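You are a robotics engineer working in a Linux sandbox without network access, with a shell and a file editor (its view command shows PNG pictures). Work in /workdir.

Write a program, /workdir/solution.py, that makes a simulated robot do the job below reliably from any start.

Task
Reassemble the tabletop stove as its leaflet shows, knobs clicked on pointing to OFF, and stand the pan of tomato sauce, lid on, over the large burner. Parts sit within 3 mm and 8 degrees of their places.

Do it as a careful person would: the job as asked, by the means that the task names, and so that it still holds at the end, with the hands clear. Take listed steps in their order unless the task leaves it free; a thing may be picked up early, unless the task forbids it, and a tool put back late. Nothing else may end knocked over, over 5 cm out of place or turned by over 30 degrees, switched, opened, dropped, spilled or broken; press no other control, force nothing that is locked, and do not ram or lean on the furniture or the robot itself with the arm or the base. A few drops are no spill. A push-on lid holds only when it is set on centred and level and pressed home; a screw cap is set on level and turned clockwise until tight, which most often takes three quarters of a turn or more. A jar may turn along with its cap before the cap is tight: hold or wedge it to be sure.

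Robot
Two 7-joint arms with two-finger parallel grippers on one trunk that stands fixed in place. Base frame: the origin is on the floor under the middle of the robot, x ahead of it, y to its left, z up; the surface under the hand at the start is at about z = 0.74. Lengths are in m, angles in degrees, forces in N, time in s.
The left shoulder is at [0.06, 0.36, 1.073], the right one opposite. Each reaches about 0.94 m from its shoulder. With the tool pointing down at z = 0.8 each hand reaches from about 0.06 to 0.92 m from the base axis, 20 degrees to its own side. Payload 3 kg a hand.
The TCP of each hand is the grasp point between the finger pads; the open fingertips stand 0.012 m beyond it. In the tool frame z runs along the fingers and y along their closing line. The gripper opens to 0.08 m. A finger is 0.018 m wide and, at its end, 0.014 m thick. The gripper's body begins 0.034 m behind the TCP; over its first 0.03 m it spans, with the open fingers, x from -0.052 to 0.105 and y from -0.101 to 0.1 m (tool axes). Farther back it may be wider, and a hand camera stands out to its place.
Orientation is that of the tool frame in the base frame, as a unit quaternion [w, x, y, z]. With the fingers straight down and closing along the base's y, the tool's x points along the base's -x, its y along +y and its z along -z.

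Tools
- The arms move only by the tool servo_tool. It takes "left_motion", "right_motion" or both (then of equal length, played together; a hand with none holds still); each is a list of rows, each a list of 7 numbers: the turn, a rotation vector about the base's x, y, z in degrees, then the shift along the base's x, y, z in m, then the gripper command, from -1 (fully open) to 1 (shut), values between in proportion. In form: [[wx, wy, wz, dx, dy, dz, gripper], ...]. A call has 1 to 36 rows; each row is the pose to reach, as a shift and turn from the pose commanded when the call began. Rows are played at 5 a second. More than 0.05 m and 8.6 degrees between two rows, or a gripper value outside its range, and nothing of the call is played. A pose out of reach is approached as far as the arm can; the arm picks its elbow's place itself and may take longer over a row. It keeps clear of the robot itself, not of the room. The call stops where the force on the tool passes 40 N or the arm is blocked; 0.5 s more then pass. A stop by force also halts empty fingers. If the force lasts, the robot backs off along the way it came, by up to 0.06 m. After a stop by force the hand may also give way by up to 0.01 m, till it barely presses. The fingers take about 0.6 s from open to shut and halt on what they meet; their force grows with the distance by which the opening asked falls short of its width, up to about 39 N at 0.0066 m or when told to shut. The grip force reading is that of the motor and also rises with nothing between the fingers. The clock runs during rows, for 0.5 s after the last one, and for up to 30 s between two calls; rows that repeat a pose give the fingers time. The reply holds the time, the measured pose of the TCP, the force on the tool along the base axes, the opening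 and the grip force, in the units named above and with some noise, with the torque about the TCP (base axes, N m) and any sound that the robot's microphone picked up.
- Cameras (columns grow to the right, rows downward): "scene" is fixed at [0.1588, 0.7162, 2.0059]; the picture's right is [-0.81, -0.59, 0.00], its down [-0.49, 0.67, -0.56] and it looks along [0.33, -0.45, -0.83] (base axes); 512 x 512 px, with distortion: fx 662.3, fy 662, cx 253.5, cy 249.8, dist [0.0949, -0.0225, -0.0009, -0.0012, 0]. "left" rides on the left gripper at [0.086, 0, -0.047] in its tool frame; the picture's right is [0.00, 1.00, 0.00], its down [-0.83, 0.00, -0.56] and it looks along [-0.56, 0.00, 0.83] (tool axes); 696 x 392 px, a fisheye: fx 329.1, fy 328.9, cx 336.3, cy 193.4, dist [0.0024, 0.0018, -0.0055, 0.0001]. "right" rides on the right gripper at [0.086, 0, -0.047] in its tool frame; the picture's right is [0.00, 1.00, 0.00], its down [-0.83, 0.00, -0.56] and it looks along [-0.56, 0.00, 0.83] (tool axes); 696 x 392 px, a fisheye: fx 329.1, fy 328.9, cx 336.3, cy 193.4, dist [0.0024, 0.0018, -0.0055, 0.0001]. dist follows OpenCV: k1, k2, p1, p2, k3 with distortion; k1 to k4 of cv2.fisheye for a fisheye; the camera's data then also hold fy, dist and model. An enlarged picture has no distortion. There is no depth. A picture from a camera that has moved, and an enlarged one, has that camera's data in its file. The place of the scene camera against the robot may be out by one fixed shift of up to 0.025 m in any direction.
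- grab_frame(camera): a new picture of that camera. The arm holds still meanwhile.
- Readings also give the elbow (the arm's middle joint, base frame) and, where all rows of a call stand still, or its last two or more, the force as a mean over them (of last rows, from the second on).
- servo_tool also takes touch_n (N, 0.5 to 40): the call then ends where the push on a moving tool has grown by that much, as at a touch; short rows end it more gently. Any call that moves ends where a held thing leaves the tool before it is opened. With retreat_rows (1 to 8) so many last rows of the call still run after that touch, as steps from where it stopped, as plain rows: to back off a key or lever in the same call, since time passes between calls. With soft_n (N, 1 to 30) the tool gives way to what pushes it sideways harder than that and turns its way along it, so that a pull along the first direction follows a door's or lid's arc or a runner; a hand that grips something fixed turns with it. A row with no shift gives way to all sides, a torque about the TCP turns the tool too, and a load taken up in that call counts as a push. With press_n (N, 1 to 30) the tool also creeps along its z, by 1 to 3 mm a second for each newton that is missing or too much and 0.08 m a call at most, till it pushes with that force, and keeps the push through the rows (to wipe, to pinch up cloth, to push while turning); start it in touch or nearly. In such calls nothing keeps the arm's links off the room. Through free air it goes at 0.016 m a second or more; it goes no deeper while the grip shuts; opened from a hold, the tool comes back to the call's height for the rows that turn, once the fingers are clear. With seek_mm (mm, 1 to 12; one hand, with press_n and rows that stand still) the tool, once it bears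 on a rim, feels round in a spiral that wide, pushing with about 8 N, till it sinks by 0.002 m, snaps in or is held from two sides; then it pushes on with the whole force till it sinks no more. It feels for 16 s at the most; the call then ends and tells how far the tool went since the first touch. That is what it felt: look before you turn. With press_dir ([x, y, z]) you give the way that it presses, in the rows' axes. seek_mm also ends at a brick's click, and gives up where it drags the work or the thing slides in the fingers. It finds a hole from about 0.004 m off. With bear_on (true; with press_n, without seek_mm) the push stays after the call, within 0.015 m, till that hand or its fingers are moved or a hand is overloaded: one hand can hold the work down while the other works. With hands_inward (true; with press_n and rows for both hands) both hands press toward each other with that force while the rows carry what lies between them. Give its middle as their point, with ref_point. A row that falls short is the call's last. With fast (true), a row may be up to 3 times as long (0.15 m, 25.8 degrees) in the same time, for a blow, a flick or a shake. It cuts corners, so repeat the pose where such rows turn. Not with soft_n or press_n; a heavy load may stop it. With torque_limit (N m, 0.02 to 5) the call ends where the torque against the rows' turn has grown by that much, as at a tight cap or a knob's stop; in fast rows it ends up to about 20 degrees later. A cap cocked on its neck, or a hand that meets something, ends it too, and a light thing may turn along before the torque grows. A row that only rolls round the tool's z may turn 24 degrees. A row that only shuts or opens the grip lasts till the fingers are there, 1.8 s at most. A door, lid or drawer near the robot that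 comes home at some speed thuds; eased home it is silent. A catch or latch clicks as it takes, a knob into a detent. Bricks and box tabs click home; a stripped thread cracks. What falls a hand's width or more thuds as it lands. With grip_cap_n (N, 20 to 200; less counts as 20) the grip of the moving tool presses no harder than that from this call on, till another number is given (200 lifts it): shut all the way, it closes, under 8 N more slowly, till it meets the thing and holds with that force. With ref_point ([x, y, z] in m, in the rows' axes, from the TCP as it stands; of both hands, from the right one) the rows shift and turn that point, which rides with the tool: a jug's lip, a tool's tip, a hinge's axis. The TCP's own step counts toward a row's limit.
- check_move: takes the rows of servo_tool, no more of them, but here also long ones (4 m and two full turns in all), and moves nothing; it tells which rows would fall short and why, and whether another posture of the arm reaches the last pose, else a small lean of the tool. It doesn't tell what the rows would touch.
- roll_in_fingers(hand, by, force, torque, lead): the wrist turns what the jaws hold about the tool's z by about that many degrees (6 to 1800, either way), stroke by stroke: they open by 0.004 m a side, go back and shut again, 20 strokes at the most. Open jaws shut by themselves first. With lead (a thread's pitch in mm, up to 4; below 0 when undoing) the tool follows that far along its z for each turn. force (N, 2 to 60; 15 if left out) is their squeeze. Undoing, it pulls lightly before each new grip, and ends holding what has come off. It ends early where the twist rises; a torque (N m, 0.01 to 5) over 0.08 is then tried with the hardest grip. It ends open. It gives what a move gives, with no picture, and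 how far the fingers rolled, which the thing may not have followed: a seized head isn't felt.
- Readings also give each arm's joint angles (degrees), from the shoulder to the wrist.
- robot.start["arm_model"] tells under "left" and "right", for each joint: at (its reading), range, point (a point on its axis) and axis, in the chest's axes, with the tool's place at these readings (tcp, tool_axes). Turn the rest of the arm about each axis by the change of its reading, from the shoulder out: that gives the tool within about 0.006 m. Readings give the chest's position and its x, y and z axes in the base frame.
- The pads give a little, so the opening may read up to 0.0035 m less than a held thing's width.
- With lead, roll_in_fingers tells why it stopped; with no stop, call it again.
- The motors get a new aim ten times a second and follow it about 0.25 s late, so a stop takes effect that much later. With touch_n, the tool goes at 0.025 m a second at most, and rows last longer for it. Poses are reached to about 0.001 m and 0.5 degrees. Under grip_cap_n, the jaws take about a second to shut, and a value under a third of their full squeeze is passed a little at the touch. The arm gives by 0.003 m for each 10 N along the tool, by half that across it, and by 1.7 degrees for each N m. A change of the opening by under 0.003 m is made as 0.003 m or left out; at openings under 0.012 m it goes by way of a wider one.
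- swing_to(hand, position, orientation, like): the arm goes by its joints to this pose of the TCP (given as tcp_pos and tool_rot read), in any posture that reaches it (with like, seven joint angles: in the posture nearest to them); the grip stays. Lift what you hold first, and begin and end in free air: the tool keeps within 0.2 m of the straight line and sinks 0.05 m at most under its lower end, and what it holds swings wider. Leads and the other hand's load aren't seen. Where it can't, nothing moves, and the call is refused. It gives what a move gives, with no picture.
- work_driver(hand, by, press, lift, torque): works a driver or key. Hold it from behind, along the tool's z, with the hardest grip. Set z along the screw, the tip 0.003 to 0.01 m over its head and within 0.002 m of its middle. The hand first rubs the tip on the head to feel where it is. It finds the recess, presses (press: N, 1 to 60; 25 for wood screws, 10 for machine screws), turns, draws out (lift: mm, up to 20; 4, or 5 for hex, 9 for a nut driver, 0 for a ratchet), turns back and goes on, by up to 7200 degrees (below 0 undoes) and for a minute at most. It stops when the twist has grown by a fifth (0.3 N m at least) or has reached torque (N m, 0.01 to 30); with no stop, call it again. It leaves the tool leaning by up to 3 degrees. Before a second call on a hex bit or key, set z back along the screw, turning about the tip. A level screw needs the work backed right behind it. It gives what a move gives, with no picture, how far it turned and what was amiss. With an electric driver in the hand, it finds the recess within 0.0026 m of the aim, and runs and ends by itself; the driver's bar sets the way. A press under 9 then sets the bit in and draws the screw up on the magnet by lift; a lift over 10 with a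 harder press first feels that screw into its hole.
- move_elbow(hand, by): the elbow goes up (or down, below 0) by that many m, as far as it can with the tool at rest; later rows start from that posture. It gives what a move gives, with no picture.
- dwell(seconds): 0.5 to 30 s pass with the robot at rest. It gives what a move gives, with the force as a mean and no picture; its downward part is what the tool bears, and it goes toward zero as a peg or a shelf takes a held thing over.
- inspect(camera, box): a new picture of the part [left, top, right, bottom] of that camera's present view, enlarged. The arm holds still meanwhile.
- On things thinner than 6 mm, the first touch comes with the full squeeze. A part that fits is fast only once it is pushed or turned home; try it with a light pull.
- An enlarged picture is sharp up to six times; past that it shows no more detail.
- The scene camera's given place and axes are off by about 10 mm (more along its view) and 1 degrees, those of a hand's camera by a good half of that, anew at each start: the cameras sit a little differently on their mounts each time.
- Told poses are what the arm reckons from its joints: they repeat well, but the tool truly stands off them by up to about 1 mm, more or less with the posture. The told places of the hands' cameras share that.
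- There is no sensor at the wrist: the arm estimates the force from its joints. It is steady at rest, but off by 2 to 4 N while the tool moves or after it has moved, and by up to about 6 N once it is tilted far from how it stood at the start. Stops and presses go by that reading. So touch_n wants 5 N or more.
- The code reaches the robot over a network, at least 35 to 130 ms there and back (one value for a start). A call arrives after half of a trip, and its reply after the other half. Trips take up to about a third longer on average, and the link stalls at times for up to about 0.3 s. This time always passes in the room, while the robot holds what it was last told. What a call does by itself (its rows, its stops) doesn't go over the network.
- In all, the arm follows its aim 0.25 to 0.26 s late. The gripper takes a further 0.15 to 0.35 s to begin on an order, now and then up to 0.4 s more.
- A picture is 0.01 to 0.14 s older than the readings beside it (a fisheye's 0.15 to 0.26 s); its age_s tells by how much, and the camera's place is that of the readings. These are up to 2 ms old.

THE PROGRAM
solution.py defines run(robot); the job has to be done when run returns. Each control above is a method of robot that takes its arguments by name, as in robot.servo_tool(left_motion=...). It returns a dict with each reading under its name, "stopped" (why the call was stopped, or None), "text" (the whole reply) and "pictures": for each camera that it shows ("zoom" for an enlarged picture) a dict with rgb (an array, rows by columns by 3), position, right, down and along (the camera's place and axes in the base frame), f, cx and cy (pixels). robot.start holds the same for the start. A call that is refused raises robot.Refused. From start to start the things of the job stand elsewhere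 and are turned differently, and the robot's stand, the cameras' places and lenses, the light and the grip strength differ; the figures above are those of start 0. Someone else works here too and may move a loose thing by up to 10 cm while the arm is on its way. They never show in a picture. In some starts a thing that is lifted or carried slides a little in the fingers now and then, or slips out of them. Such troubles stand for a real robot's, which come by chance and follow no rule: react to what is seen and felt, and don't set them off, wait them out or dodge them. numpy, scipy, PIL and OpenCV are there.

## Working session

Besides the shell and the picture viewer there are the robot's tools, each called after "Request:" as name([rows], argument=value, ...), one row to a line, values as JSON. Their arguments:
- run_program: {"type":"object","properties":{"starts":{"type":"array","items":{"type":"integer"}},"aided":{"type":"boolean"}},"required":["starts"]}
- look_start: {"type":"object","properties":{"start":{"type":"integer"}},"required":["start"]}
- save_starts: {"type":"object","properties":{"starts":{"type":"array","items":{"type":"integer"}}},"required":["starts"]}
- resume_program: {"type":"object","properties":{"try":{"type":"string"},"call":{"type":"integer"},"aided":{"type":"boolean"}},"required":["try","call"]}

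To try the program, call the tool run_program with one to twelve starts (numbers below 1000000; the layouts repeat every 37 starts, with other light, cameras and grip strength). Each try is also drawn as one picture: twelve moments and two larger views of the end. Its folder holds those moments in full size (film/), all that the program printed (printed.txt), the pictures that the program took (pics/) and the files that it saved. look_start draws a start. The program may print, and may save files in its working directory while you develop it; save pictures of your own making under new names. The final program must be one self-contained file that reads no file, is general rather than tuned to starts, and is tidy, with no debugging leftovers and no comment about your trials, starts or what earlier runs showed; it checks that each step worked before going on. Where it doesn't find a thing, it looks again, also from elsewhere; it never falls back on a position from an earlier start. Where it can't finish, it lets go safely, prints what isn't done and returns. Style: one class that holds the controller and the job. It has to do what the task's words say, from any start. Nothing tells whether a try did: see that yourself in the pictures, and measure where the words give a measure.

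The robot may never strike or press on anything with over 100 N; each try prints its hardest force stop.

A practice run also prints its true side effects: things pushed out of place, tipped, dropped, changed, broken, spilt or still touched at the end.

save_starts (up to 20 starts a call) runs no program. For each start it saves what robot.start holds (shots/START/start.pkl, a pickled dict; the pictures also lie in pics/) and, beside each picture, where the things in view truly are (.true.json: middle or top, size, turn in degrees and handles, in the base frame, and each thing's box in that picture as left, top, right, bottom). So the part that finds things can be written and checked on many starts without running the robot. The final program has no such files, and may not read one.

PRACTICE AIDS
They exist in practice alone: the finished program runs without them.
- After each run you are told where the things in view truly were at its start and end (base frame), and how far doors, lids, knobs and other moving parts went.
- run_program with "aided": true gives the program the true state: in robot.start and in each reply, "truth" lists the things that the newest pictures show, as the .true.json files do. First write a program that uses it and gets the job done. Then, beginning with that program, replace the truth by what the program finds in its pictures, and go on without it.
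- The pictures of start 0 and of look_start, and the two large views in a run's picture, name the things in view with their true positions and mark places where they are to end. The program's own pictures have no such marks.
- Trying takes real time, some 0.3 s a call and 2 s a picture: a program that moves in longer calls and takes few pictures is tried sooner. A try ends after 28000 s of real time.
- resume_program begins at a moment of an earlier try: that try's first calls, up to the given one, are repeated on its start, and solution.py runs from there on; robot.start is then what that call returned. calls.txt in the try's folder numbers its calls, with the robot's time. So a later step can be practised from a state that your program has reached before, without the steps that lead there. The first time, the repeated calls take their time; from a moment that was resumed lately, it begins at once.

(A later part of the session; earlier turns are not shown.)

```bash
cd /workdir && cat src/e_plan.py; sed -n 1,270p src/f_job.py
```

```text
# ---------------------------------------------------------------- choosing grips

HOVER = 0.07
FINGER_PLAY = 8 * MM  # how much wider than a part the fingers come down
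FROM_TIP = frame(-9 * MM, 0, 12 * MM)  # the hand's frame as seen from the fingertips' lower edge when it leans
ON_FLANK = frame(-7 * MM, 0, 14.6 * MM, 0, 90)  # the frame under the middle of a lying tube, in its own
LITTLE_CARE = 0.25
EASY_REACH = 0.83  # from a shoulder, along the table
RAKE_PLAY = 5 * MM  # between a part and the ring that is put round it
PITCHES = (-8, -4, 0, 4, 8, 12, 16, 20, 25, 30, 35, 40)
SIDELONG = (64, 67, 70)  # pitches from which the hand can also take a part that lies on its side


def grips(width, low, yaws=(0,), cost=0.0, pitches=PITCHES, at=(0, 0), lean=3, stiff=1.0, lead=0, within=np.eye(4)):
    """Ways to hold a part: the hand's poses in the part's frame, and what each costs.

    The fingers close on a width at a spot given by radius and bearing, their lowest corner low above
    the part's underside. The stiffer the grip, the less the hand likes any pitch but its lean. As it
    pitches, it bears on the part up to lead nearer to that corner. These lengths are in mm.
    """
    yaw, pitch = (np.ravel(values) for values in np.meshgrid(yaws, pitches))
    sine = np.sin(np.radians(pitch))
    tip = frame(at[0] * MM, 0, (low + (9 - lead * abs(sine)) * abs(sine)) * MM, yaw, pitch)
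    return Record(width=width * MM, poses=within @ frame(yaw=at[1]) @ tip @ frame(-lead * MM * sine, 0, 12 * MM),
                  cost=cost + stiff * ((pitch - lean) / 25) ** 2)


def crown_grips(r):
    """Best is a grip that shows the fork to the camera and leaves the wrist some play; none may pinch the fork itself."""
    beside = np.arange(-50, 51, 10)
    return [grips(2 * r, 2, beside, lean=9), grips(2 * r, 2, beside + 180, cost=6), grips(2 * r, 7, np.arange(0, 360, 10), cost=12),
            grips(2 * r, 1.5, np.arange(125, 236, 5), cost=10, pitches=(28, 31, 34, 37), lead=-6)]


GRIPS = {
    "tube": [grips(14, 14.5, lead=10), grips(14, 17, (0, 180), cost=12, at=(5, 0)), grips(14, 12, cost=30, pitches=SIDELONG),
             *(grips(width, low, (yaw, yaw + 180), cost=30 + 2 * low, lead=10, within=ON_FLANK)
               for width, low, yaw in ((14, 1.5, 0), (14, 4, 0), (29.2, 2, 90), (29.2, 7, 90)))],
    **{f"{size} crown": crown_grips(r) for size, (r, _) in SIZES.items()},
    **{f"{size} cap": [grips(2 * r, 1.5, stiff=2, lead=10), grips(2 * r, 4, cost=8)] for size, (r, _) in SIZES.items()},
    "knob": [grips(11.2, 15.2, (0, 180)), grips(28.5, 15.2, (-90, 90), cost=3),
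             grips(11.2, 15.2, (0, 180), cost=12, pitches=(-18, -13)),
             grips(31.8, 2.5, np.arange(0, 360, 15), cost=30, pitches=SIDELONG)],
    "stand": [grips(6, 40.5, (180,), at=(40, 45)), grips(6, 40.5, cost=0.5, pitches=(*PITCHES, 50, 60, 70), at=(40, 45))],
    "pan": [grips(20, 16, pitches=(33,), at=(92, 0), stiff=0)],
    "lid": [grips(27.5, 23)],
}


def effort(hand, poses, width, maps):
    """What it costs to have the open hand at these poses, infinite where it cannot be, and its yaw there."""
    arm, lifted = posture(hand, poses), posture(hand, raised(poses, HOVER))
    slack = np.minimum(arm.slack, lifted.slack)
    able = (slack > 0) & (abs(arm.yaw - lifted.yaw) < 1) & (tilt_of(poses) < max(SIDELONG) + 2)
    able[able] = clearance(maps, frame(*arm.wrist[able].T), skin([ring(45, (-45, 0))], 0.02)) > 0
    corners = skin(hand_shape(width + FINGER_PLAY), 0.02)
    able[able] = (apply(poses[able], corners)[..., 2] > TABLE - 1.5 * MM + 6 * MM * (corners[:, 2] > 0.03)).all(1)
    room = clearance(maps, poses[able], skin(hand_shape(width + FINGER_PLAY), 4 * MM))
    sight = clearance(maps, poses[able], np.linspace(MOUNT[:3, 3], (-0.035, 0, 0.01), 12))
    cost = np.full(slack.shape, np.inf)
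    cost[able] = np.where(room > 0, 3 * MM / (room + 1e-9), np.inf) + 1.5 * (sight == 0)
    return cost + np.maximum(2 - slack, 0) ** 2 / 3 + abs(stance_of(poses)[..., 5]) / 6, arm.yaw


def load_points(kind, hold, gap):
    """Points that cover a hand and the part that it holds."""
    return np.vstack([skin(hand_shape(gap), 6 * MM), apply(hold, skin(SHAPES[kind], 6 * MM))])


def plan_carry(kind, origin, target, maps, care=1.0):
    """The best way to take a part from one pose to another in one grip: the hand and its two poses.

    The less care the target calls for, the less it matters how good the grip is.
    """
    turns = frame(yaw=np.arange(0, 360, SYMMETRY.get(kind, 10)))
    options = []
    for hand, ways in product(HANDS, GRIPS[kind]):
        takes, puts = (pose @ turns @ ways.poses[:, None] for pose in (origin, target))
        (take, take_yaw), (put, put_yaw) = (effort(hand, poses, ways.width, maps) for poses in (takes, puts))
        cost = care * ways.cost[:, None, None] + take[:, :, None] + put[:, None] + abs(take_yaw[:, :, None] - put_yaw[:, None]) / 200
        cost += norm(target[:3, 3] - origin[:3, 3])
        for way, i, j in zip(*np.unravel_index(np.argsort(cost, None)[:4], cost.shape)):
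            options.append(Record(cost=cost[way, i, j], hand=hand, width=ways.width, take=takes[way, i], put=puts[way, j],
                                  origin=origin, target=target, turn=turns[j] @ inv(turns[i])))
    for option in sorted((option for option in options if option.cost < np.inf), key=lambda option: option.cost):
        ends = [stance_for(option.hand, raised(pose, 0.03)) for pose in (option.take, option.put)]
        if best_route(option.hand, *ends, maps, load_points(kind, inv(option.take) @ origin, option.width)).reachable:
            return option
    return Record(cost=np.inf)


def roomy(kind, poses, maps):
    """Those of the poses in which a part has plenty of room round it."""
    return poses[clearance(maps, raised(poses, 0.015), skin(SHAPES[kind], 6 * MM)) == MARGINS[-1]]


def table_spots(kind, yaw, origin, maps):
    """Spots on the table for a part: at its origin, and some free ones that are handy for the arms."""
    grid = frame(*np.meshgrid(np.arange(0.4, 0.8, 0.02), np.arange(-0.5, 0.45, 0.02)), TABLE, yaw).reshape(-1, 4, 4)
    spots, handy = [np.r_[origin[:2, 3], TABLE]], (0.42, origin[1, 3] / 2, TABLE)
    for spot in sorted(roomy(kind, grid, maps)[:, :3, 3], key=lambda spot: norm(spot - handy)):
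        if len(spots) < 6 and norm(spots - spot, axis=1).min() > 0.12:
            spots.append(spot)
    return spots


def plan_stopover(kind, origin, target, spots, maps):
    """The best carry to one of the spots from where one more carry gets the part to its target."""
    best = Record(cost=np.inf)
    for spot in spots:
        second = plan_carry(kind, spot, target, maps)
        if second.cost < best.cost:
            first = plan_carry(kind, origin, spot, maps, LITTLE_CARE)
            if first.cost + second.cost < best.cost:
                best = Record(**{**vars(first), "cost": first.cost + second.cost})
    return best


def plan_rake(kind, pose, stand, maps):
    """The best way to put a stand's ring round a part that is far out, and the shift that then draws it well within reach."""
    middle, radius = cv2.minEnclosingCircle(apply(pose, edges(SHAPES[kind])[0])[:, :2].astype(np.float32))
    x, y = min((shoulder[:2] - middle for shoulder in SHOULDERS.values()), key=norm)
    play, length = SHAPES["stand"][0].bore - radius - RAKE_PLAY, np.hypot(x, y) - EASY_REACH
    if play > 0 and length > 0.02:
        for turn in (0, 15, -15, 30, -30):
            toward = frame(*middle, TABLE, np.degrees(np.arctan2(y, x)) + turn)
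            target, shifts = toward @ frame(play, yaw=45), frame(*np.outer(toward[:3, 0], np.linspace(0, length, 6)))
            if clearance(maps, shifts @ target, skin(SHAPES["stand"], 6 * MM)).min() >= MARGINS[1]:
                plan = plan_carry("stand", stand, target, maps, LITTLE_CARE)
                if plan.cost < np.inf and effort(plan.hand, shifts @ plan.put, plan.width, maps)[0].max() < np.inf:
                    return Record(**vars(plan), shift=shifts[-1, :3, 3])
    return Record(cost=np.inf)


def best_push(poses, cost, results, maps):
    """The best of the runs of poses that shut fingers could follow, with the hand for it and its result."""
    options = []
    for hand in HANDS:
        own, yaw = effort(hand, poses, -FINGER_PLAY, maps)
        own = np.where(abs(np.diff(yaw)).max(1) < 90, own.max(1) + cost, np.inf)
        options.append(Record(cost=own.min(), hand=hand, poses=poses[own.argmin()], result=results[own.argmin()]))
    return min(options, key=lambda option: option.cost)


def plan_swing(pan, turn, maps, maps_with_pan):
    """The best way to push the pan's handle round by an angle."""
    side = np.sign(turn)
    radius, slant, pitch = (np.ravel(values) for values in np.meshgrid(
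        np.arange(90, 165, 10) * MM, np.arange(-50, 51, 10), np.arange(1, 41, 3)))
    # The fingers' lowest edge passes 8 mm under the handle's top, 4 mm clear of its side.
    clear = (13 + 14 * abs(np.sin(np.radians(slant))) + 8 * np.tan(np.radians(pitch))) * MM
    ways = frame(radius, -side * clear, 33 * MM, side * 90 + slant, pitch) @ FROM_TIP
    poses = pan @ frame(yaw=np.linspace(0, turn + 2 * side, 6)) @ ways[:, None]
    cost = 15 * (0.16 - radius) + abs(slant) / 40 + pitch / 50
    cost[clearance(maps_with_pan, raised(poses[:, 0], 8 * MM), skin(hand_shape(0), 4 * MM)) == 0] = np.inf
    return best_push(poses, cost, [pan @ frame(yaw=turn)] * len(poses), maps)


def plan_draw(pan, maps):
    """The best way to draw the pan nearer, the fingers hooked just inside its rim and well above the sauce."""
    bearings, pitches = (np.ravel(values) for values in np.meshgrid(np.arange(120, 241, 10), np.arange(5, 31, 5)))
    toward = frame(*pan[:3, 3], bearings)
    poses = toward[:, None] @ frame(np.linspace(45, 100, 6) * MM, 0, 35 * MM, 0, pitches[:, None]) @ FROM_TIP
    results = toward @ frame(39 * MM) @ inv(toward) @ pan
    free = clearance(maps, results, skin(SHAPES["pan"], 6 * MM)) > 0
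    return best_push(poses, np.where(free, abs(bearings - 180) / 60, np.inf), results, maps)


def plan_push(pan, maps, maps_with_pan):
    """The way to push the pan so that a hand can take it by its handle, if it needs that and there is one."""
    turns, (ways,) = np.arange(-60, 61, 3), GRIPS["pan"]
    poses = pan @ frame(yaw=turns) @ ways.poses[0]
    cost = np.min([effort(hand, poses, ways.width, maps)[0] for hand in HANDS], 0) + abs(turns) / 60 + 0.8 * (turns != 0)
    best = turns[cost.argmin()] if cost.min() < np.inf else 0
    plans = [plan_swing(pan, turn, maps, maps_with_pan) for turn in (best, 0.7 * best, 0.4 * best) if abs(turn) >= 3]
    if cost[turns == 0] == np.inf:
        plans.append(plan_draw(pan, maps))
    return next((plan for plan in plans if plan.cost < np.inf), None)


# ---------------------------------------------------------------- the job

PARKED = {"left": (0.55, 0.58, 1.07), "right": (0.55, -0.56, 1.07)}
PLAIN_JOINTS = [0, 0, 0, 120, 0, 60, 0]
LOOKOUTS = {"right": [(0.5, -0.12), (0.76, -0.12), (0.73, -0.4), (0.44, -0.42)],
            "left": [(0.46, 0.3), (0.74, 0.38), (0.76, 0.1)]}
LOOKOUT_HEIGHT = 0.99
# Views of the stove for the left hand: y of the point looked at, distance, and the hand's yaw and pitch.
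STOVE_VIEWS = ((-0.07, 0.22, -20, 0), (0.12, 0.2, 30, 20), (0.07, 0.22, 55, 0),
               (0.12, 0.2, -100, 0), (0.0, 0.22, -190, 12), (0.07, 0.32, -110, 0))
# Shifts in mm along the hand's x and y, and turns, with which to try a part that catches on a rim.
NUDGES = ((0, 0, 0), (0, 0, 0), (0.7, 0, 2), (-0.7, 0, -2), (0, 0.7, -2), (0, -0.7, 2), (1, 1, 0), (-1, -1, 0), (1, -1, 0), (-1, 1, 0))
OPEN = 0.08
KIT = [*["tube"] * 3, *(f"{size} {name}" for name in ("crown", "cap") for size in SIZES), *["knob"] * 3, *["stand"] * 3, "pan", "lid"]
HANDLE_BEARING = 110  # of the pan on the stove, as the leaflet draws it
PAN_SEAT = 52  # mm over the stove's top
STOPOVER_COST = 1.0
TRIES = 20  # how many moves a step may take
ARM_GIVE = 0.3 * MM  # for each newton


class Trouble(Exception):
    """A step did not work out."""


def on_table(part):
    return part.pose is not None and part.pose[2, 3] < TABLE + 4 * MM and tilt_of(part.pose) < 4


def astray(part):
    """Tell whether a loose part lies askew or on top of something."""
    return part.pose is not None and not (part.place or on_table(part) or part.kind == "pan")


def hull(part):
    """Points that cover a part where it stands."""
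    return apply(part.pose, skin(SHAPES[part.kind], 0.02))


def target_of(place):
    return place.base.pose @ place.pose


def unfilled(steps):
    """The empty places of the first step that has any."""
    return next((empty for step in steps if (empty := [place for place in step if not place.part])), [])


class StoveJob:
    """Drives the two arms through the steps of the leaflet."""

    def __init__(self, robot):
        self.robot = robot
        self.readings = dict(robot.start)
        self.grip = {hand: OPEN for hand in HANDS}
        self.mount = {hand: MOUNT for hand in HANDS}
        self.stove = Record(kind="stove", pose=None, place=None)
        self.parts = [Record(kind=kind, pose=None, place=None, losses=0) for kind in KIT]
        self.steps = []  # the places of each step that has been begun
        self.clutter = np.zeros(MAP_SHAPE)
        self.hand = "right"
        self.held = None
        self.mishaps = []  # spots where a part may lie that has fallen or does not sit right
        self.sounds = ""
        self.surveyed = False
        self.setbacks = 0

    # ------------------------------------------------------------ moving the working hand

    def pose(self, hand=None):
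        hand = hand or self.hand
        w, x, y, z = self.readings[f"{hand}_tool_rot"]
        pose = frame(*self.readings[f"{hand}_tcp_pos"])
        pose[:3, :3] = Rotation.from_quat([x, y, z, w]).as_matrix() * [-1, 1, -1]
        return pose

    def gap(self):
        return self.readings[f"{self.hand}_finger_gap"]

    def use(self, hand):
        """Go on with this empty hand, once the other is parked and its own shoulder is not wound up."""
        other = HANDS[hand == "left"]
        if norm(self.pose(other)[:3, 3] - PARKED[other]) > 0.02:
            self.hand = other
            self.travel(frame(*PARKED[other]))
        self.hand = hand
        if abs(self.readings[f"{hand}_joint angles"][2]) > 60:
            self.travel(frame(*LOOKOUTS[hand][0], 1.08))
            log("unwind", self.readings[f"{hand}_joint angles"])  # dbg
            self.readings.update(self.call(self.robot.swing_to, hand=hand, position=self.readings[f"{hand}_tcp_pos"],
                                           orientation=self.readings[f"{hand}_tool_rot"], like=PLAIN_JOINTS))
            log("    to", self.readings[f"{hand}_joint angles"])  # dbg

    def call(self, control, **arguments):
        try:
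            return control(**arguments)
        except self.robot.Refused as refusal:
            raise Trouble(f"the robot refused: {refusal}") from refusal

    def play(self, poses, **guards):
        """Play one row for each pose, and feel whether a held part is still there. Gives why the rows were stopped."""
        start = self.pose()
        command = float(np.clip(1 - 2 * self.grip[self.hand] / OPEN, -1, 1))
        turns = Rotation.from_matrix(poses[:, :3, :3] @ start[:3, :3].T).as_rotvec(degrees=True)
        rows = [[*row, command] for row in np.c_[turns, poses[:, :3, 3] - start[:3, 3]].tolist()]
        reply = self.call(self.robot.servo_tool, **{f"{self.hand}_motion": rows}, **guards)
        self.readings.update(reply)
        self.sounds += str(reply.get("heard", ""))
        if reply["stopped"] or reply.get("heard"): log("   !", str(reply["stopped"]).split(": ")[-1][:45], reply.get("heard"))  # dbg
        if self.held and (self.gap() < self.held.gap - 3 * MM or "left the tool" in str(reply["stopped"])):
            lost, self.held = self.held, None
            before, after = start @ lost.pose, self.pose() @ lost.pose
            self.suspect(after[:3, 3] + np.clip((before - after)[:3, 3], -0.05, 0.05))
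            raise Trouble(f"the {lost.part.kind} slipped out of the fingers")
        return reply["stopped"]

    def follow(self, leg, pace=1.0, rest=0):
        """Move through a run of stances, easing in and out, then rest for some rows."""
        slack = posture(self.hand, frame_of(leg)).slack
        if slack.min() < min(LEAST_SLACK, slack[0] - 0.1):
            raise Trouble(f"the {self.hand} arm cannot reach where it should go")
        steps = np.diff(leg, axis=0)
        rows = np.maximum(norm(steps[:, :3], axis=1) / 0.045, norm(steps[:, 3:], axis=1) / 7) * 1.3 / pace
        rows = np.r_[0, np.cumsum(rows + 1e-9)]
        for start, end in pairwise(np.linspace(0, rows[-1], int(rows[-1] // 30) + 2)):
            time = np.linspace(0, 1, int(end - start) + 2)[1:]
            reached = start + (end - start) * np.r_[time - 0.3 * np.sin(2 * np.pi * time) / (2 * np.pi), np.ones(rest)]
            stances = np.column_stack([np.interp(reached, rows, column) for column in leg.T])
            stopped = self.play(frame_of(stances))
            miss = twist_of(inv(frame_of(stances[-1])) @ self.pose())
            if norm(miss[:3]) > 3 * MM: log("   miss", (miss[:3] / MM).round(1), np.degrees(miss[3:]).round(1))  # dbg
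            if max(norm(miss[:3]) / (5 * MM), norm(miss[3:]) / np.radians(3)) > (1 if stopped else 3):
                raise Trouble(f"the {self.hand} arm was held up on its way")

    def move(self, pose, pace=1.0, rest=0):
        """Move straight to a pose nearby."""
        start, goal = stance_of(self.pose()), stance_of(pose)
        goal[3] = start[3] + wrap(goal[3] - start[3])
        self.follow(np.array([start, goal]), pace, rest)

    def travel(self, pose, pace=1.0, rest=0):
        """Bring the hand, with what it holds, to a pose by a way that is clear."""
        points = skin(hand_shape(max(self.gap(), self.grip[self.hand])), 6 * MM)
        if self.held:
            points = load_points(self.held.part.kind, self.held.pose, self.gap())
        ends = [stance_for(self.hand, end) for end in (self.pose(), pose)]
        route = best_route(self.hand, *ends, self.obstacles(), points)
        legs = [leg for leg in route.legs if abs(leg[-1] - leg[0]).max() > 3 * MM] or route.legs[-1:]
        for leg in legs:
            self.follow(leg, pace, rest if leg is legs[-1] else 0)

    def lower(self, pose, step, touch, press=0.0):
        """Sink to a pose, lining up over it first, and press that far past it for a moment.

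        A touch ends the move. Gives how far above the pose the hand has stayed.
        """
        up = way_out(pose)
        start, goal, way = stance_of(self.pose()), stance_of(pose), np.r_[up, 0, 0, 0]
        free = self.readings[f"{self.hand}_contact_force"][2]  # dbg
        goal[3] = start[3] + wrap(goal[3] - start[3])
        height = (start - goal) @ way
        count = int(np.clip((height + press) / step + 1, 3, 34))
        stances = goal + np.outer(np.r_[np.linspace(height, -press, count + 1)[1:], -press], way)
        stances[0] += (start - goal - height * way) / 2
        touched = self.play(frame_of(stances), touch_n=touch)
        short = (self.pose() - pose)[:3, 3] @ up
        log("   short", round(short / MM, 1), "off", ((self.pose() - pose)[:2, 3] / MM).round(1), "push", round(self.readings[f"{self.hand}_contact_force"][2] - free, 1))  # dbg
        if not touched and short + press > 2 * MM:
            self.play(np.tile(raised(self.pose(), short + press - 0.5 * MM, up), (2, 1, 1)))
        return short

    def set_grip(self, gap):
        self.grip[self.hand] = gap
        self.play(np.tile(self.pose(), (3, 1, 1)))

    def scene(self, *without):
        """The shapes and poses of all things that stand somewhere."""
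        return [(SHAPES[thing.kind], thing.pose) for thing in [self.stove, *self.parts]
                if thing.pose is not None and not any(thing is other for other in without)]

    def around(self, point, *without):
        """The things that may hide a point from a camera nearby."""
        return [(solids, pose) for solids, pose in self.scene(*without) if solids is STOVE or norm(pose[:3, 3] - point) < 0.22]

    def obstacles(self, *without):
        return relief(self.scene(*without), self.clutter)

    # ------------------------------------------------------------ looking

    def look(self, points=None):
        """A picture from the hand's camera: its whole view, or enlarged round some points."""
        hand, pose = self.hand, self.pose()
        if points is None:
            picture = self.call(self.robot.grab_frame, camera=hand)["pictures"][hand]
        else:
            whole = view_of(self.robot.start["pictures"][hand], pose, self.mount[hand], 0)
            size = np.array(whole.image.shape[1::-1])
            pixels = np.clip(project(whole, points), 0, size)
            half = int(np.clip(np.ptp(pixels, axis=0).max() / 2 + 15, 58, size[1] // 2))
            middle = np.clip((pixels.min(0) + pixels.max(0)) / 2, half, size - half).astype(int)
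            box = np.r_[middle - half, middle + half].tolist()
            picture = self.call(self.robot.inspect, camera=hand, box=box)["pictures"]["zoom"]
        return view_of(picture, pose, self.mount[hand], self.gap())

    def facing(self, point, distance, yaw, pitch=0.0):
        """The pose of the hand whose camera looks straight at a point."""
        turned = frame(yaw=yaw, pitch=pitch)
        return frame(*point - apply(turned @ self.mount[self.hand], np.array([0, 0, distance]))) @ turned

    def look_from(self, pose):
        self.grip[self.hand] = OPEN
        self.travel(pose, rest=2)
        return self.look()

    def views_round(self, point):
        """Views of a spot and what lies round it, from three sides."""
        self.grip[self.hand] = OPEN
        poses = np.array([self.facing(point, 0.27, yaw, pitch) for yaw in range(-180, 180, 15) for pitch in (-15, 0, 20, 40)])
        cost, yaws = effort(self.hand, poses, OPEN, self.obstacles())
        sights, views = (poses @ self.mount[self.hand])[:, :3, 2], []
        cost += tilt_of(poses) / 15
        if cost.min() == np.inf:
            raise Trouble(f"the {self.hand} camera cannot get near enough")
        for _ in range(3):
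            best = (cost + abs(yaws - stance_for(self.hand, self.pose())[3]) / 100).argmin()
            self.travel(poses[best], rest=2)
            views.append(self.look(point + 0.16 * np.vstack([np.eye(3)[:2], -np.eye(3)[:2]])))
            cost += 30 * np.maximum(0.7 - norm(sights - sights[best], axis=1), 0)
        return views

    def lookouts(self, hand):
        """Poses from which a hand overlooks its side of the table; after each setback they are turned anew."""
        return [frame(*spot, LOOKOUT_HEIGHT, (0, 30, -30)[self.setbacks % 3]) for spot in LOOKOUTS[hand]]

    def calibrate(self):
        """Measure how the hand's camera sits on its mount, and where the stove is, from views of the stove."""
        side = 1 if self.hand == "left" else -1
        views, fits = [], []
        for y, distance, yaw, pitch in STOVE_VIEWS:
            point = apply(self.stove.pose, np.array([-0.01, side * y, 0]))
            pose = self.facing(point, distance, side * yaw, pitch)
            if posture(self.hand, pose).slack > 0:
                self.travel(pose, rest=2)
                view = self.look(point + 0.12 * np.vstack([np.eye(3)[:2], -np.eye(3)[:2]]))
                found = fit_stove(view, self.stove.pose)
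                if found.found > 0.55:
                    views.append(view)
                    fits.append(found)
        if len(views) < 4:
            raise Trouble(f"the {self.hand} camera cannot make out the stove")
        correction, pose, error = calibrate(views, fits)
        log(self.hand, "calibrated", show(pose), round(error, 2), [round(f.found, 2) for f in fits])  # dbg
        if error > 2:
            raise Trouble(f"the {self.hand} camera's views of the stove do not agree")
        self.mount[self.hand] = self.mount[self.hand] @ correction
        self.stove.pose = frame(*stance_of(pose)[:4])

    def survey(self):
        """Find the stove, the loose parts and whatever else is on the table."""
        views = []
        for hand in sorted(HANDS, key=lambda hand: hand != self.hand):
            self.use(hand)
            own = [self.look_from(pose) for pose in self.lookouts(hand)]
            if all(mount is MOUNT for mount in self.mount.values()):
                self.stove.pose = spot_stove(own[0])
            if self.mount[hand] is MOUNT:
                self.calibrate()
            for view in own:
```

```bash
cd /workdir && sed -n 271,560p src/f_job.py
```

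```text
                view.camera = view.hand @ self.mount[hand]
            views += own
        for part in self.parts:
            if on_table(part):
                part.pose = None
        self.detect(views)
        self.clutter = clutter(views, self.scene())
        self.surveyed = True

    def missing(self):
        return [part for part in self.parts if part.pose is None and not (self.held and self.held.part is part)]

    def detect(self, views):
        """Look for the missing parts on the table."""
        known, candidates = self.scene(), []
        for kind in {part.kind for part in self.missing()}:
            for score, spot in hints(views, kind, known, 2 + KIT.count(kind)):
                near = best_views(views, np.r_[spot, TABLE + LOOKS[kind][1] * MM], known)
                if near:
                    found = settle(near, kind, frame(*spot, TABLE), known)
                    candidates.append(Record(kind=kind, pose=found.pose, found=found.found, score=score * found.found ** 2))
        for candidate in sorted(candidates, key=lambda candidate: -candidate.score):
            wanted = [part for part in self.missing() if part.kind == candidate.kind]
            apart = all(norm(pose[:3, 3] - candidate.pose[:3, 3]) > 0.02 for _, pose in self.scene())
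            if wanted and apart and candidate.found > 0.52 and candidate.score > LOOKS[candidate.kind][4]:
                wanted[0].pose = frame(*candidate.pose[:2, 3], TABLE, stance_of(candidate.pose)[3])
                self.clutter[cv2.dilate(footprints([(SHAPES[candidate.kind], candidate.pose)]), np.ones((21, 21))) > 0] = 0
                log("found", candidate.kind, show(candidate.pose), round(candidate.found, 2), round(candidate.score, 2))  # dbg

    def notice(self, view):
        """Tell whether a loose part that the view should show has gone from its place."""
        for part in self.parts:
            if part.pose is not None and not part.place and norm(part.pose[:3, 3] - view.camera[:3, 3]) < 0.3:
                others = self.around(part.pose[:3, 3], part)
                if best_views([view], part.pose[:3, 3] + (0, 0, 0.01), others):
                    found = fit([view], SHAPES[part.kind], part.pose, others=others, reaches=(2.5, 1.5, 1))
                    if found.points > 40 and found.found < 0.4:
                        log("   gone", part.kind, found.points, round(found.found, 2))  # dbg
                        self.lose(part)
        return bool(self.missing())

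    def suspect(self, spot):
        """Note a spot for a closer look."""
        if all(norm((spot - other)[:2]) > 0.06 for other in self.mishaps):
            self.mishaps.append(spot)

    def lose(self, part):
        """Forget where a part is, and count all that was fitted over it as loose again."""
        for other in self.parts[KIT.index(part.kind):]:
            if other.place and norm((other.pose - part.pose)[:2, 3]) < 0.02:
                other.place.part, other.place = None, None
        if part.losses or not on_table(part):
            self.suspect(part.pose[:3, 3])
        part.pose, part.losses = None, part.losses + 1

    def recover(self, views, point):
        """Look for the missing parts round a point, however they lie; those that are fitted last come first."""
        for part in self.missing()[::-1]:
            seats = [target_of(place) for step in self.steps for place in step
                     if place.kind == part.kind and not place.part and place.base.pose is not None]
            dump(self, views, part.kind, point)  # dbg
            found = locate(views, part.kind, point, self.scene(), [seat for seat in seats if norm(seat[:3, 3] - point) < 0.2])
            log("located", part.kind, show(found.pose), round(found.found, 2))  # dbg
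            if found.found > least_found(part.kind):
                part.pose = raised(found.pose, max(TABLE - underside(SHAPES[part.kind], found.pose), 0))
                if on_table(part):
                    part.pose = frame(*part.pose[:2, 3], TABLE, stance_of(part.pose)[3])

    def examine(self, spot):
        """Look round a spot for the missing parts and, once there are none, for any that have been knocked out of place."""
        point = np.r_[spot[:2], TABLE + 0.04]
        self.use("left" if spot[1] > 0.15 else "right" if spot[1] < -0.15 else self.hand)
        views = self.views_round(point)
        self.recover(views, point)
        for part in self.parts[::-1]:
            if not self.missing() and norm(part.pose[:2, 3] - point[:2]) < 0.17:
                found = fit(views, SHAPES[part.kind], part.pose, SEATED, self.around(part.pose[:3, 3], part))
                log("   still", part.kind, bool(part.place), ((found.pose - part.pose)[:3, 3] / MM).round(1), round(tilt_of(inv(part.pose) @ found.pose), 1), round(found.found, 2), found.points)  # dbg
                moved = found.found > 0.5 and norm((found.pose - part.pose)[:3, 3]) > 2.5 * MM
                if found.points > 100 and (moved or found.found < least_found(part.kind) - 0.12):
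                    self.lose(part)
                    self.recover(views, point)

    def search(self):
        """Look for the missing parts: at the mishaps, from where the hand is, from all the lookouts, and closely all over."""
        mishaps, self.mishaps = self.mishaps, []
        for spot in mishaps:
            self.examine(spot)
        if not self.missing():
            return
        here = self.pose()
        stations = [(self.hand, raised(here, max(0.93 - here[2, 3], 0)))]
        for hand in sorted(HANDS, key=lambda hand: hand != self.hand):
            stations += [(hand, pose) for pose in sorted(self.lookouts(hand), key=lambda pose: norm((pose - here)[:2, 3]))]
        views = []
        for hand, pose in stations:
            if self.missing():
                self.use(hand)
                views.append(self.look_from(pose))
                self.detect(views)
        for spot in sorted(product((0.52, 0.76), (-0.46, -0.22, 0.02, 0.26)), key=lambda spot: norm(spot - here[:2, 3])):
            if self.missing():
                self.examine(spot)
        for spot in mishaps:  # for another look, at what the missing parts may have knocked
            self.suspect(spot)

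    # ------------------------------------------------------------ handling a part

    def approach(self, part, hand, pose, gap):
        """Bring a hand over its pose at a part and see that the part is there. Gives the view."""
        self.use(hand)
        self.grip[hand] = gap
        self.travel(raised(pose, HOVER, way_out(pose)), rest=2)
        view, others = self.look(), self.around(part.pose[:3, 3], part)
        if self.notice(view):
            raise Trouble("something has been moved")
        found = fit([view], SHAPES[part.kind], part.pose, others=others)
        turned = settle([view], part.kind, part.pose, others)
        if turned.found > found.found + 0.03:
            found = turned
        log("   above", show(found.pose), round(found.found, 2), found.points, "turned" if found is turned else "")  # dbg
        if found.found < least_found(part.kind) - 0.08:
            self.lose(part)
            raise Trouble(f"the {part.kind} is not where it was")
        part.pose = found.pose
        return view

    def take(self, part, plan):
        """Pick a part up. Gives False, and leaves it, if it turns out to stand otherwise than the plan has it."""
        solids, grasp = SHAPES[part.kind], inv(plan.origin) @ plan.take
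        views = [self.approach(part, plan.hand, plan.take, plan.width + FINGER_PLAY)]
        if norm(twist_of(inv(plan.origin) @ part.pose)[3:]) > np.radians(8):
            return False
        others = self.around(part.pose[:3, 3], part)
        if self.lower(part.pose @ grasp, 5 * MM, 9) > 3 * MM:
            raise Trouble(f"the hand met something on its way down to the {part.kind}")
        views.append(self.look(hull(part)))
        near = fit(views[1:], solids, part.pose, others=others)
        if near.points > 40 and near.found < 0.5:
            self.lose(part)
            raise Trouble(f"the {part.kind} is not between the fingers")
        part.pose = fit(views, solids, part.pose, (2 * MM, 2 * MM, 2 * MM, 0.3, 0.3, 5), others).pose
        log("   close", show(part.pose), round(near.found, 2), near.points, "off", (twist_of(inv(self.pose()) @ part.pose @ grasp)[:3] / MM).round(1))  # dbg
        if norm((part.pose @ grasp - self.pose())[:3, 3]) > 0.8 * MM:
            self.move(part.pose @ grasp)
        hold = inv(self.pose()) @ part.pose
        hold[1, 3] = inv(grasp)[1, 3]
        self.set_grip(0)
        log("   gap", self.gap(), "of", plan.width)  # dbg
        if abs(self.gap() - plan.width) > 4 * MM:
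            raise Trouble(f"the fingers did not close on the {part.kind}")
        pitch = stance_of(plan.put)[4]
        self.held = Record(part=part, pose=hold, gap=self.gap(), origin=part.pose, pace=0.45 if part.kind == "pan" else 0.9,
                           pitches=(min(pitch - 4, -20), max(pitch + 4, 45)), blocked=False)
        part.pose = None
        self.move(raised(self.pose(), 0.02), self.held.pace / 3)
        return True

    def look_at_load(self, *also):
        """Look at the held part, and at some points near it, and measure how it sits in the fingers."""
        solids = SHAPES[self.held.part.kind]
        view = self.look(np.vstack([apply(self.pose() @ self.held.pose, skin(solids, 0.02)), *also]))
        found = fit_held(view, self.held.part.kind, self.held.pose)
        change = twist_of(inv(view.hand) @ found.pose @ inv(self.held.pose)); log("   hold", (change[:3] / MM).round(1), np.degrees(change[3:]).round(1), round(found.found, 2), found.points)  # dbg
        if found.found > 0.45:
            self.held.pose = inv(view.hand) @ found.pose
        view.fingers = view.fingers + placed(solids, self.held.pose)
        return view

    def marks(self, place):
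        return apply(place.base.pose, skin(place.marks, 0.02))

    def measure_base(self, place, views):
        """Measure where the thing stands that a place is on, if the views show enough of it."""
        base, target = place.base, target_of(place)
        others = self.around(target[:3, 3], base)
        found = fit(views, place.marks, base.pose, (2 * MM, 2 * MM, 1 * MM, 0.05, 0.05, 0.2), others, pivot=target)
        log("   base", ((found.pose @ place.pose - target)[:3, 3] / MM).round(1), round(found.found, 2), found.points)  # dbg
        if found.points < 60:
            return
        if found.found < 0.35:
            raise Trouble(f"the place for the {place.kind} is not where it was")
        for part in self.parts:
            if part.place and base is self.stove:
                part.pose = found.pose @ inv(base.pose) @ part.pose
        base.pose = found.pose

    def hand_for(self, target):
        """The pose of the hand that has the held part at a target, and level as far as the hand may lean."""
        yaw, pitch = stance_of(target @ inv(self.held.pose))[3:5]
        pitch = np.clip(pitch, *self.held.pitches)
        turned = frame(yaw=yaw, pitch=np.arange(pitch, max(pitch, 0) + 0.5))
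        poses = frame(*target[:3, 3]) @ turned @ frame(*-self.held.pose[:3, 3])
        return poses[np.argmax(posture(self.hand, poses).slack > 0)]

    def hand_over(self, spot):
        """The pose of the hand that stands the held part on a spot, or as low there as it and the fingertips can go."""
        pose = self.hand_for(spot)
        solids = SHAPES[self.held.part.kind]
        load = hand_shape(self.gap())[:2] + placed(solids, self.held.pose)
        return raised(pose, max(underside(solids, spot) - underside(load, pose), 0))

    def let_go(self):
        """Open the fingers a little and rise clear of what was between them."""
        if self.held:
            self.held.part.pose, self.held = self.pose() @ self.held.pose, None
        self.set_grip(self.gap() + FINGER_PLAY)
        self.move(raised(self.pose(), 0.02, way_out(self.pose())), 0.2)
        self.move(raised(self.pose(), HOVER - 0.02), rest=2)

    def set_down(self, spot):
        """Stand the held part on a free spot and let go."""
        part = self.held.part
        self.travel(raised(self.hand_over(spot), 0.015), self.held.pace, rest=2)
        self.look_at_load()
        self.move(raised(self.hand_over(spot), 0.01), self.held.pace / 3)
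        if self.lower(self.hand_over(spot), 1.5 * MM, 9, 1.5 * MM) > 7 * MM and not self.held.blocked:
            self.held.blocked = True  # if the next spot is no better, something hangs under the part
            self.clutter[footprints([(SHAPES[part.kind], spot)]) > 0] = CLUTTER_HEIGHT
            raise Trouble(f"something is in the way of the {part.kind}")
        self.let_go()
        part.pose = frame(*(part.pose - spot)[:2, 3]) @ spot

    def line_up(self, place, height, nudge=(0, 0, 0)):
        """Hold the part level at a height over its place. Gives the pose of the hand that has it in there."""
        goal = self.hand_for(target_of(place) @ frame(yaw=nudge[2]))
        goal[:2, 3] += unit(goal[:2, :2].T).T @ nudge[:2] * MM
        self.move(raised(goal, height), 0.2)
        return goal

    def slide_in(self, place):
        """Lower the held part into its place; if it catches on a rim, ease off and try beside it.

        A catch may swivel it in the fingers. After a large swivel it is drawn off straight, to be taken anew.
        """
        height, pitch = place.depth + 4 * MM, stance_of(self.pose())[4]
        for nudge in NUDGES:
            goal = self.line_up(place, height, nudge)
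            if abs(stance_of(goal)[4] - pitch) > 10.5 or tilt_of(goal @ self.held.pose) > 5:
                break
            short = self.lower(goal, 1.5 * MM, 12, 1 * MM)
            if short < (3 if place.kind == "knob" else 1.4) * MM:
                return goal
            height = short + 2 * MM
            self.move(raised(self.pose(), 2 * MM), 0.2)
            self.look_at_load()
        self.move(raised(self.line_up(place, height), place.depth + 0.01), 0.2)
        raise Trouble(f"the {place.kind} does not go into its place")

    def click_on(self, goal):
        """Push the held knob home, no harder than it takes to hear it snap."""
        for force in (20, 26, 32):
            if "snap" not in self.sounds:
                self.lower(goal, 1.5 * MM, force, (force + 10) * ARM_GIVE)
        if "snap" not in self.sounds:
            raise Trouble("the knob does not click on")

    def put(self, place):
        """Set the held part into its place, let go, and count it as fitted if it is seen to sit right."""
        part, self.sounds = self.held.part, ""
        self.travel(raised(self.hand_for(target_of(place)), place.depth + 0.04), self.held.pace, rest=2)
        try:
            high = self.look_at_load(self.marks(place))
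            self.measure_base(place, [high])
            self.move(raised(self.hand_for(target_of(place)), place.depth + 0.008), self.held.pace / 3, rest=2)
            low = self.look_at_load(self.marks(place))
            if place.base is self.stove:  # any other base is mostly hidden by now
                self.measure_base(place, [high, low])
            goal = self.slide_in(place)
            if part.kind == "knob":
                self.click_on(goal)
        except Trouble:
            self.suspect(target_of(place)[:3, 3])
            raise
        self.let_go()
        view = self.look(np.vstack([hull(part), self.marks(place)]))
        if not self.sits_right(part, place, [view]):
            self.confirm(part, place)
        part.place, place.part = place, part

    def sits_right(self, part, place, views):
        """Measure where the views show a part, and tell whether that is in its place."""
        self.measure_base(place, views)
        target = target_of(place)
        others = self.around(target[:3, 3], part)
        found = recheck_turn(views, part.kind, fit(views, SHAPES[part.kind], target, SEATED, others), 25, SEATED, others)
        error = twist_of(inv(target) @ found.pose)
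        log("   CHECK", part.kind, (error[:3] / MM).round(1), np.degrees(error[3:]).round(1), round(found.found, 2), found.points)  # dbg
        part.pose = found.pose
        return (found.found > 0.45 and norm(error[:3]) < 2.5 * MM and error[2] < 1.5 * MM
```

```bash
cd /workdir && sed -n 561,810p src/f_job.py
```

```text
                and norm(error[3:5]) < np.radians(3) and abs(error[5]) < np.radians(5))

    def confirm(self, part, place):
        """Make sure, from three sides, that a part sits in its place."""
        if not self.sits_right(part, place, self.views_round(part.pose[:3, 3])):
            self.lose(part)
            raise Trouble(f"the {part.kind} does not sit right")

    def push_pan(self, pan, plan):
        """Push the pan with shut fingers, and see where it has gone."""
        sweep, shift = inv(pan.pose) @ plan.poses, inv(pan.pose) @ plan.result
        log("push", show(pan.pose), "to", show(plan.result), round(plan.cost, 1))  # dbg
        self.approach(pan, plan.hand, plan.poses[0], 0)
        sweep = stance_for(self.hand, pan.pose @ sweep)
        if self.lower(frame_of(sweep[0]), 5 * MM, 9) > 3 * MM:
            raise Trouble("the hand met something on its way down to the pan")
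        guess, pan.pose = pan.pose @ shift, None
        self.follow(sweep, 0.2)
        self.follow(np.array([sweep[-1], (sweep[-1] + sweep[-2]) / 2]), 0.2)
        self.move(raised(self.pose(), HOVER), 0.5, rest=2)
        found = settle([self.look()], "pan", guess, self.scene(), 0.02)
        log("   pushed", show(found.pose), "guess", show(guess), round(found.found, 2), found.points)  # dbg
        if found.found < 0.4:
            raise Trouble("the pan is not where it should be")
        pan.pose = found.pose

    # ------------------------------------------------------------ the steps

    def leaflet(self):
        """The leaflet's steps one by one, each as the places that it fills.

        A place lies on a base and is known by marks on it; its part slides in over a depth.
        """
        def on_stove(kind, size, height, depth, yaw=0):
            x, marks = (SPINDLE_X, SPINDLES) if kind == "knob" else (BURNER_X, BURNERS)
            return Record(kind=kind, base=self.stove, marks=marks[size], depth=depth * MM, part=None,
                          pose=frame(x * MM, SIZES[size][1] * MM, height * MM, yaw))

        def on_part(kind, below, height, depth):
            return Record(kind=kind, base=below.part, marks=SHAPES[below.kind], depth=depth * MM, part=None, pose=frame(z=height * MM))

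        yield (tubes := [on_stove("tube", size, 3.8, 12) for size in SIZES])
        crowns = [on_stove(f"{size} crown", size, 16, 18) for size in SIZES]
        for crown, tube in zip(crowns, tubes):
            crown.pose[:2, 3] = (crown.pose + inv(self.stove.pose) @ tube.part.pose)[:2, 3] / 2
        yield crowns
        yield [on_part(f"{size} cap", crown, 15, 4) for size, crown in zip(SIZES, crowns)]
        yield [on_stove("knob", size, 2, 12) for size in SIZES]
        yield [on_stove("stand", size, 0.3, 5) for size in SIZES]
        yield [pan := on_stove("pan", "large", PAN_SEAT, 3, HANDLE_BEARING)]
        yield [on_part("lid", pan, 39.8, 5)]

    def free_spots(self, part, yaws, origin):
        """Where a part can stand for a while.

        That is on the table, and for the pan also over the middle burner. A small part that has fallen
        over is stood up on a corner of the stove, where the hand has room to lean.
        """
        maps = self.obstacles(part)
        spots = table_spots(part.kind, yaws[0], origin, maps)
        if part.kind == "pan":
            spots.append(apply(self.stove.pose, np.array([BURNER_X, 0, PAN_SEAT]) * MM))
        if part.kind in ("tube", "knob") and tilt_of(origin) > 45:
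            spots = apply(self.stove.pose, np.array(list(product((-82, 82), (-197, 197), [0]))) * MM)
        return roomy(part.kind, np.array([frame(*spot, yaw) for spot in spots for yaw in yaws]), maps)

    def plan_away(self, part):
        """The best way to carry a part to another free spot. A tube that cannot be stood up is laid where it can."""
        maps, yaws = self.obstacles(part), stance_of(np.array([self.stove.pose, part.pose]))[:, 3]
        if part.kind not in SYMMETRY:
            yaws = [0]
        elif part.kind == "knob":
            yaws = np.arange(0, 360, 30)
        poses = [part.pose, upended(*SHAPES["tube"], part.pose)] if part.kind == "tube" else [part.pose]

        def best(spots):
            plans = [plan_carry(part.kind, pose, spot, maps, LITTLE_CARE) for pose, spot in product(poses, spots)]
            return min(plans, key=lambda plan: plan.cost, default=Record(cost=np.inf))

        plan = best(spot for spot in self.free_spots(part, yaws, part.pose) if astray(part) or norm((spot - part.pose)[:2, 3]) > 0.05)
        if plan.cost == np.inf and part.kind == "tube" and tilt_of(part.pose) > 45:
            plan = best(frame(*spot, 90) @ inv(ON_FLANK) for spot in table_spots("lid", 0, part.pose, maps)[1:])
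        return plan

    def clear_away(self, parts):
        """Carry the first of these parts that a hand can take to another free spot. Tells whether there was one."""
        for part in parts:
            plan = self.plan_away(part)
            log("clear", part.kind, show(part.pose), round(plan.cost, 1))  # dbg
            if plan.cost < np.inf:
                log(f"{self.readings['time_s']:.0f}s", part.kind, show(part.pose), "->", "away", plan.hand, stance_of(plan.take)[3:].round(), stance_of(plan.put).round(3), round(plan.cost, 1))  # dbg
                part.pose = plan.origin
                self.carry(part, plan, None)
                return True
        return False

    def rake_in(self, part):
        """Draw a part that is out of reach nearer, with the ring of a stand. Tells whether there was a way."""
        stands = [other for other in self.parts if other.kind == "stand" and not other.place and other is not part]
        plans = [plan_rake(part.kind, part.pose, stand.pose, self.obstacles(part, stand)) for stand in stands]
        stand, plan = min(zip(stands, plans), key=lambda pair: pair[1].cost, default=(None, Record(cost=np.inf)))
        log("rake", part.kind, show(part.pose), [round(plan.cost, 1) for plan in plans])  # dbg
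        if plan.cost < np.inf: log(f"{self.readings['time_s']:.0f}s", "stand", show(stand.pose), "->", "rake", plan.hand, stance_of(plan.take)[3:].round(), stance_of(plan.put).round(3), plan.shift)  # dbg
        if plan.cost < np.inf and self.take(stand, plan):
            spot, back = plan.target @ plan.turn, -RAKE_PLAY * unit(plan.shift)
            self.travel(raised(self.hand_over(spot), 0.045), self.held.pace, rest=2)
            self.look_at_load()
            self.move(raised(self.hand_over(spot), 0.035), self.held.pace / 3)
            low = raised(self.hand_over(spot), 1.5 * MM)
            if self.lower(low, 3 * MM, 9) > 4 * MM:
                raise Trouble(f"the stand does not go round the {part.kind}")
            part.pose = frame(*plan.shift + back) @ part.pose
            self.move(frame(*plan.shift) @ low, 0.15)
            self.move(frame(*plan.shift + back) @ low, 0.15)
            self.move(raised(self.pose(), 0.02), 0.2)
            self.free_hand()
        return plan.cost < np.inf

    def make_way(self, part):
        """For a part that no hand can take: draw it nearer, or clear away a loose neighbour."""
        gaps = {cdist(hull(other)[:, :2], hull(part)[:, :2]).min(): other for other in self.parts
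                if other is not part and not other.place and other.kind != "pan"}
        if not (self.rake_in(part) or self.clear_away([gaps[gap] for gap in sorted(gaps) if gap < 0.1])):
            if astray(part):
                self.lose(part)
            raise Trouble(f"there is no way to carry the {part.kind}")

    def choose(self, places):
        """Which part to carry next, to which place (none for a stopover), and how."""
        parts = [part for part in self.parts if not part.place and any(part.kind == place.kind for place in places)]
        plans = np.full((len(parts), len(places)), Record(cost=np.inf))
        for i, part in enumerate(parts):
            maps = self.obstacles(part)
            for j, place in enumerate(places):
                if place.kind == part.kind:
                    plans[i, j] = plan_carry(part.kind, part.pose, target_of(place), maps)
        cost = np.array([[min(plan.cost, 20) + 100 * (part.kind != place.kind) for plan, place in zip(row, places)]
                         for row, part in zip(plans, parts)])
        i, j = min(zip(*linear_sum_assignment(cost)), key=lambda at: cost[at] + (getattr(plans[at], "hand", None) != self.hand))
        part, place, plan = parts[i], places[j], plans[i, j]
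        if plan.cost > 5:
            target = target_of(place)
            turns = (0, -15, -30) if part.kind == "pan" else (0, 45, -45) if "crown" in part.kind else (0,)
            spots = self.free_spots(part, np.add(turns, stance_of(target)[3]), part.pose)
            other = plan_stopover(part.kind, part.pose, target, spots, self.obstacles(part))
            if other.cost + STOPOVER_COST < plan.cost:
                place, plan = None, other
        if plan.cost < np.inf: log(f"{self.readings['time_s']:.0f}s", part.kind, show(part.pose), "->", "place" if place else "stopover", plan.hand, stance_of(plan.take)[3:].round(), stance_of(plan.put).round(3), round(plan.cost, 1))  # dbg
        return part, place, plan

    def free_hand(self):
        """After a setback: stand whatever is still held on a free spot, and rise clear."""
        if self.held:
            part, maps = self.held.part, self.obstacles()
            spots = self.free_spots(part, stance_of(self.held.origin)[3] + np.arange(0, 360, 15), self.held.origin)
            cost, yaw = effort(self.hand, np.reshape([self.hand_over(spot) for spot in spots], (-1, 4, 4)), self.gap(), maps)
            cost += abs(yaw - stance_for(self.hand, self.pose())[3]) / 200 + norm(spots[:, :3, 3] - self.pose()[:3, 3], axis=1)
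            self.move(raised(self.pose(), 0.02), 0.2)
            if cost.min(initial=np.inf) == np.inf:
                raise Trouble(f"there is nowhere to stand the {part.kind}")
            self.set_down(spots[cost.argmin()])
        elif self.pose()[2, 3] < LOOKOUT_HEIGHT - HOVER:
            self.let_go()

    def carry(self, part, plan, place):
        """Carry a part to a place, or to the plan's own target if there is none."""
        if place and part.kind == "pan":  # the pan will hide its burner
            self.use(plan.hand)
            self.travel(raised(plan.put, 0.02), rest=2)
            self.measure_base(place, [self.look(self.marks(place))])
        if not self.take(part, plan):
            return
        if not place:
            self.set_down(plan.target @ plan.turn)
            return
        place.pose = place.pose @ plan.turn
        self.put(place)
        if part.kind == "lid":
            self.confirm(place.base, place.base.place)

    def advance(self):
        """Make one move toward filling the places of the steps that have been begun."""
        if not self.surveyed:
            self.survey()
        self.search()
        strays = sorted(filter(astray, self.parts), key=lambda part: -hull(part)[:, 2].max())
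        if self.clear_away(strays):
            return
        if self.missing():
            raise Trouble("cannot find the " + " and the ".join(part.kind for part in self.missing()))
        if strays:
            self.make_way(strays[0])
            return
        places, pan = unfilled(self.steps), self.parts[KIT.index("pan")]
        if places[0].kind == "pan" and on_table(pan) and (plan := plan_push(pan.pose, self.obstacles(pan), self.obstacles())):
            self.push_pan(pan, plan)
            return
        part, place, plan = self.choose(places)
        if plan.cost < np.inf:
            self.carry(part, plan, place)
        else:
            self.make_way(part)

    def complete(self, step):
        """Fill the places of a step, and first any of an earlier step that have become empty."""
        self.steps.append(step)
        troubled = False
        for _ in range(TRIES):
            try:
                if troubled:
                    self.free_hand()
                troubled = False
                self.advance()
            except Trouble as trouble:
                log("TROUBLE", trouble)  # dbg
                print(f"Setback: {trouble}.")
                # A missing part explains a setback. Without one, the whole table is looked over again.
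                self.surveyed &= bool(self.missing())
                self.setbacks, troubled = self.setbacks + 1, True
            if not unfilled(self.steps):
                return True
        return False

    def withdraw(self):
        """Let go of whatever is still held where it has something to stand on, and park the hand."""
        with suppress(Trouble):
            self.free_hand()
        with suppress(Trouble):
            if self.held:
                self.lower(raised(self.pose(), TABLE - (self.pose() @ self.held.pose)[2, 3]), 5 * MM, 9)
                self.let_go()
        with suppress(Trouble):
            self.travel(frame(*PARKED[self.hand]))

    def run(self):
        for step in self.leaflet():
            if not self.complete(step):
                break
        self.withdraw()
        left = [part.kind for part in self.parts if not part.place]
        print(f"Not done. Still to be fitted: {', '.join(left)}." if left else "The stove is assembled and the lidded pan stands on it.")


def run(robot):
    StoveJob(robot).run()
```

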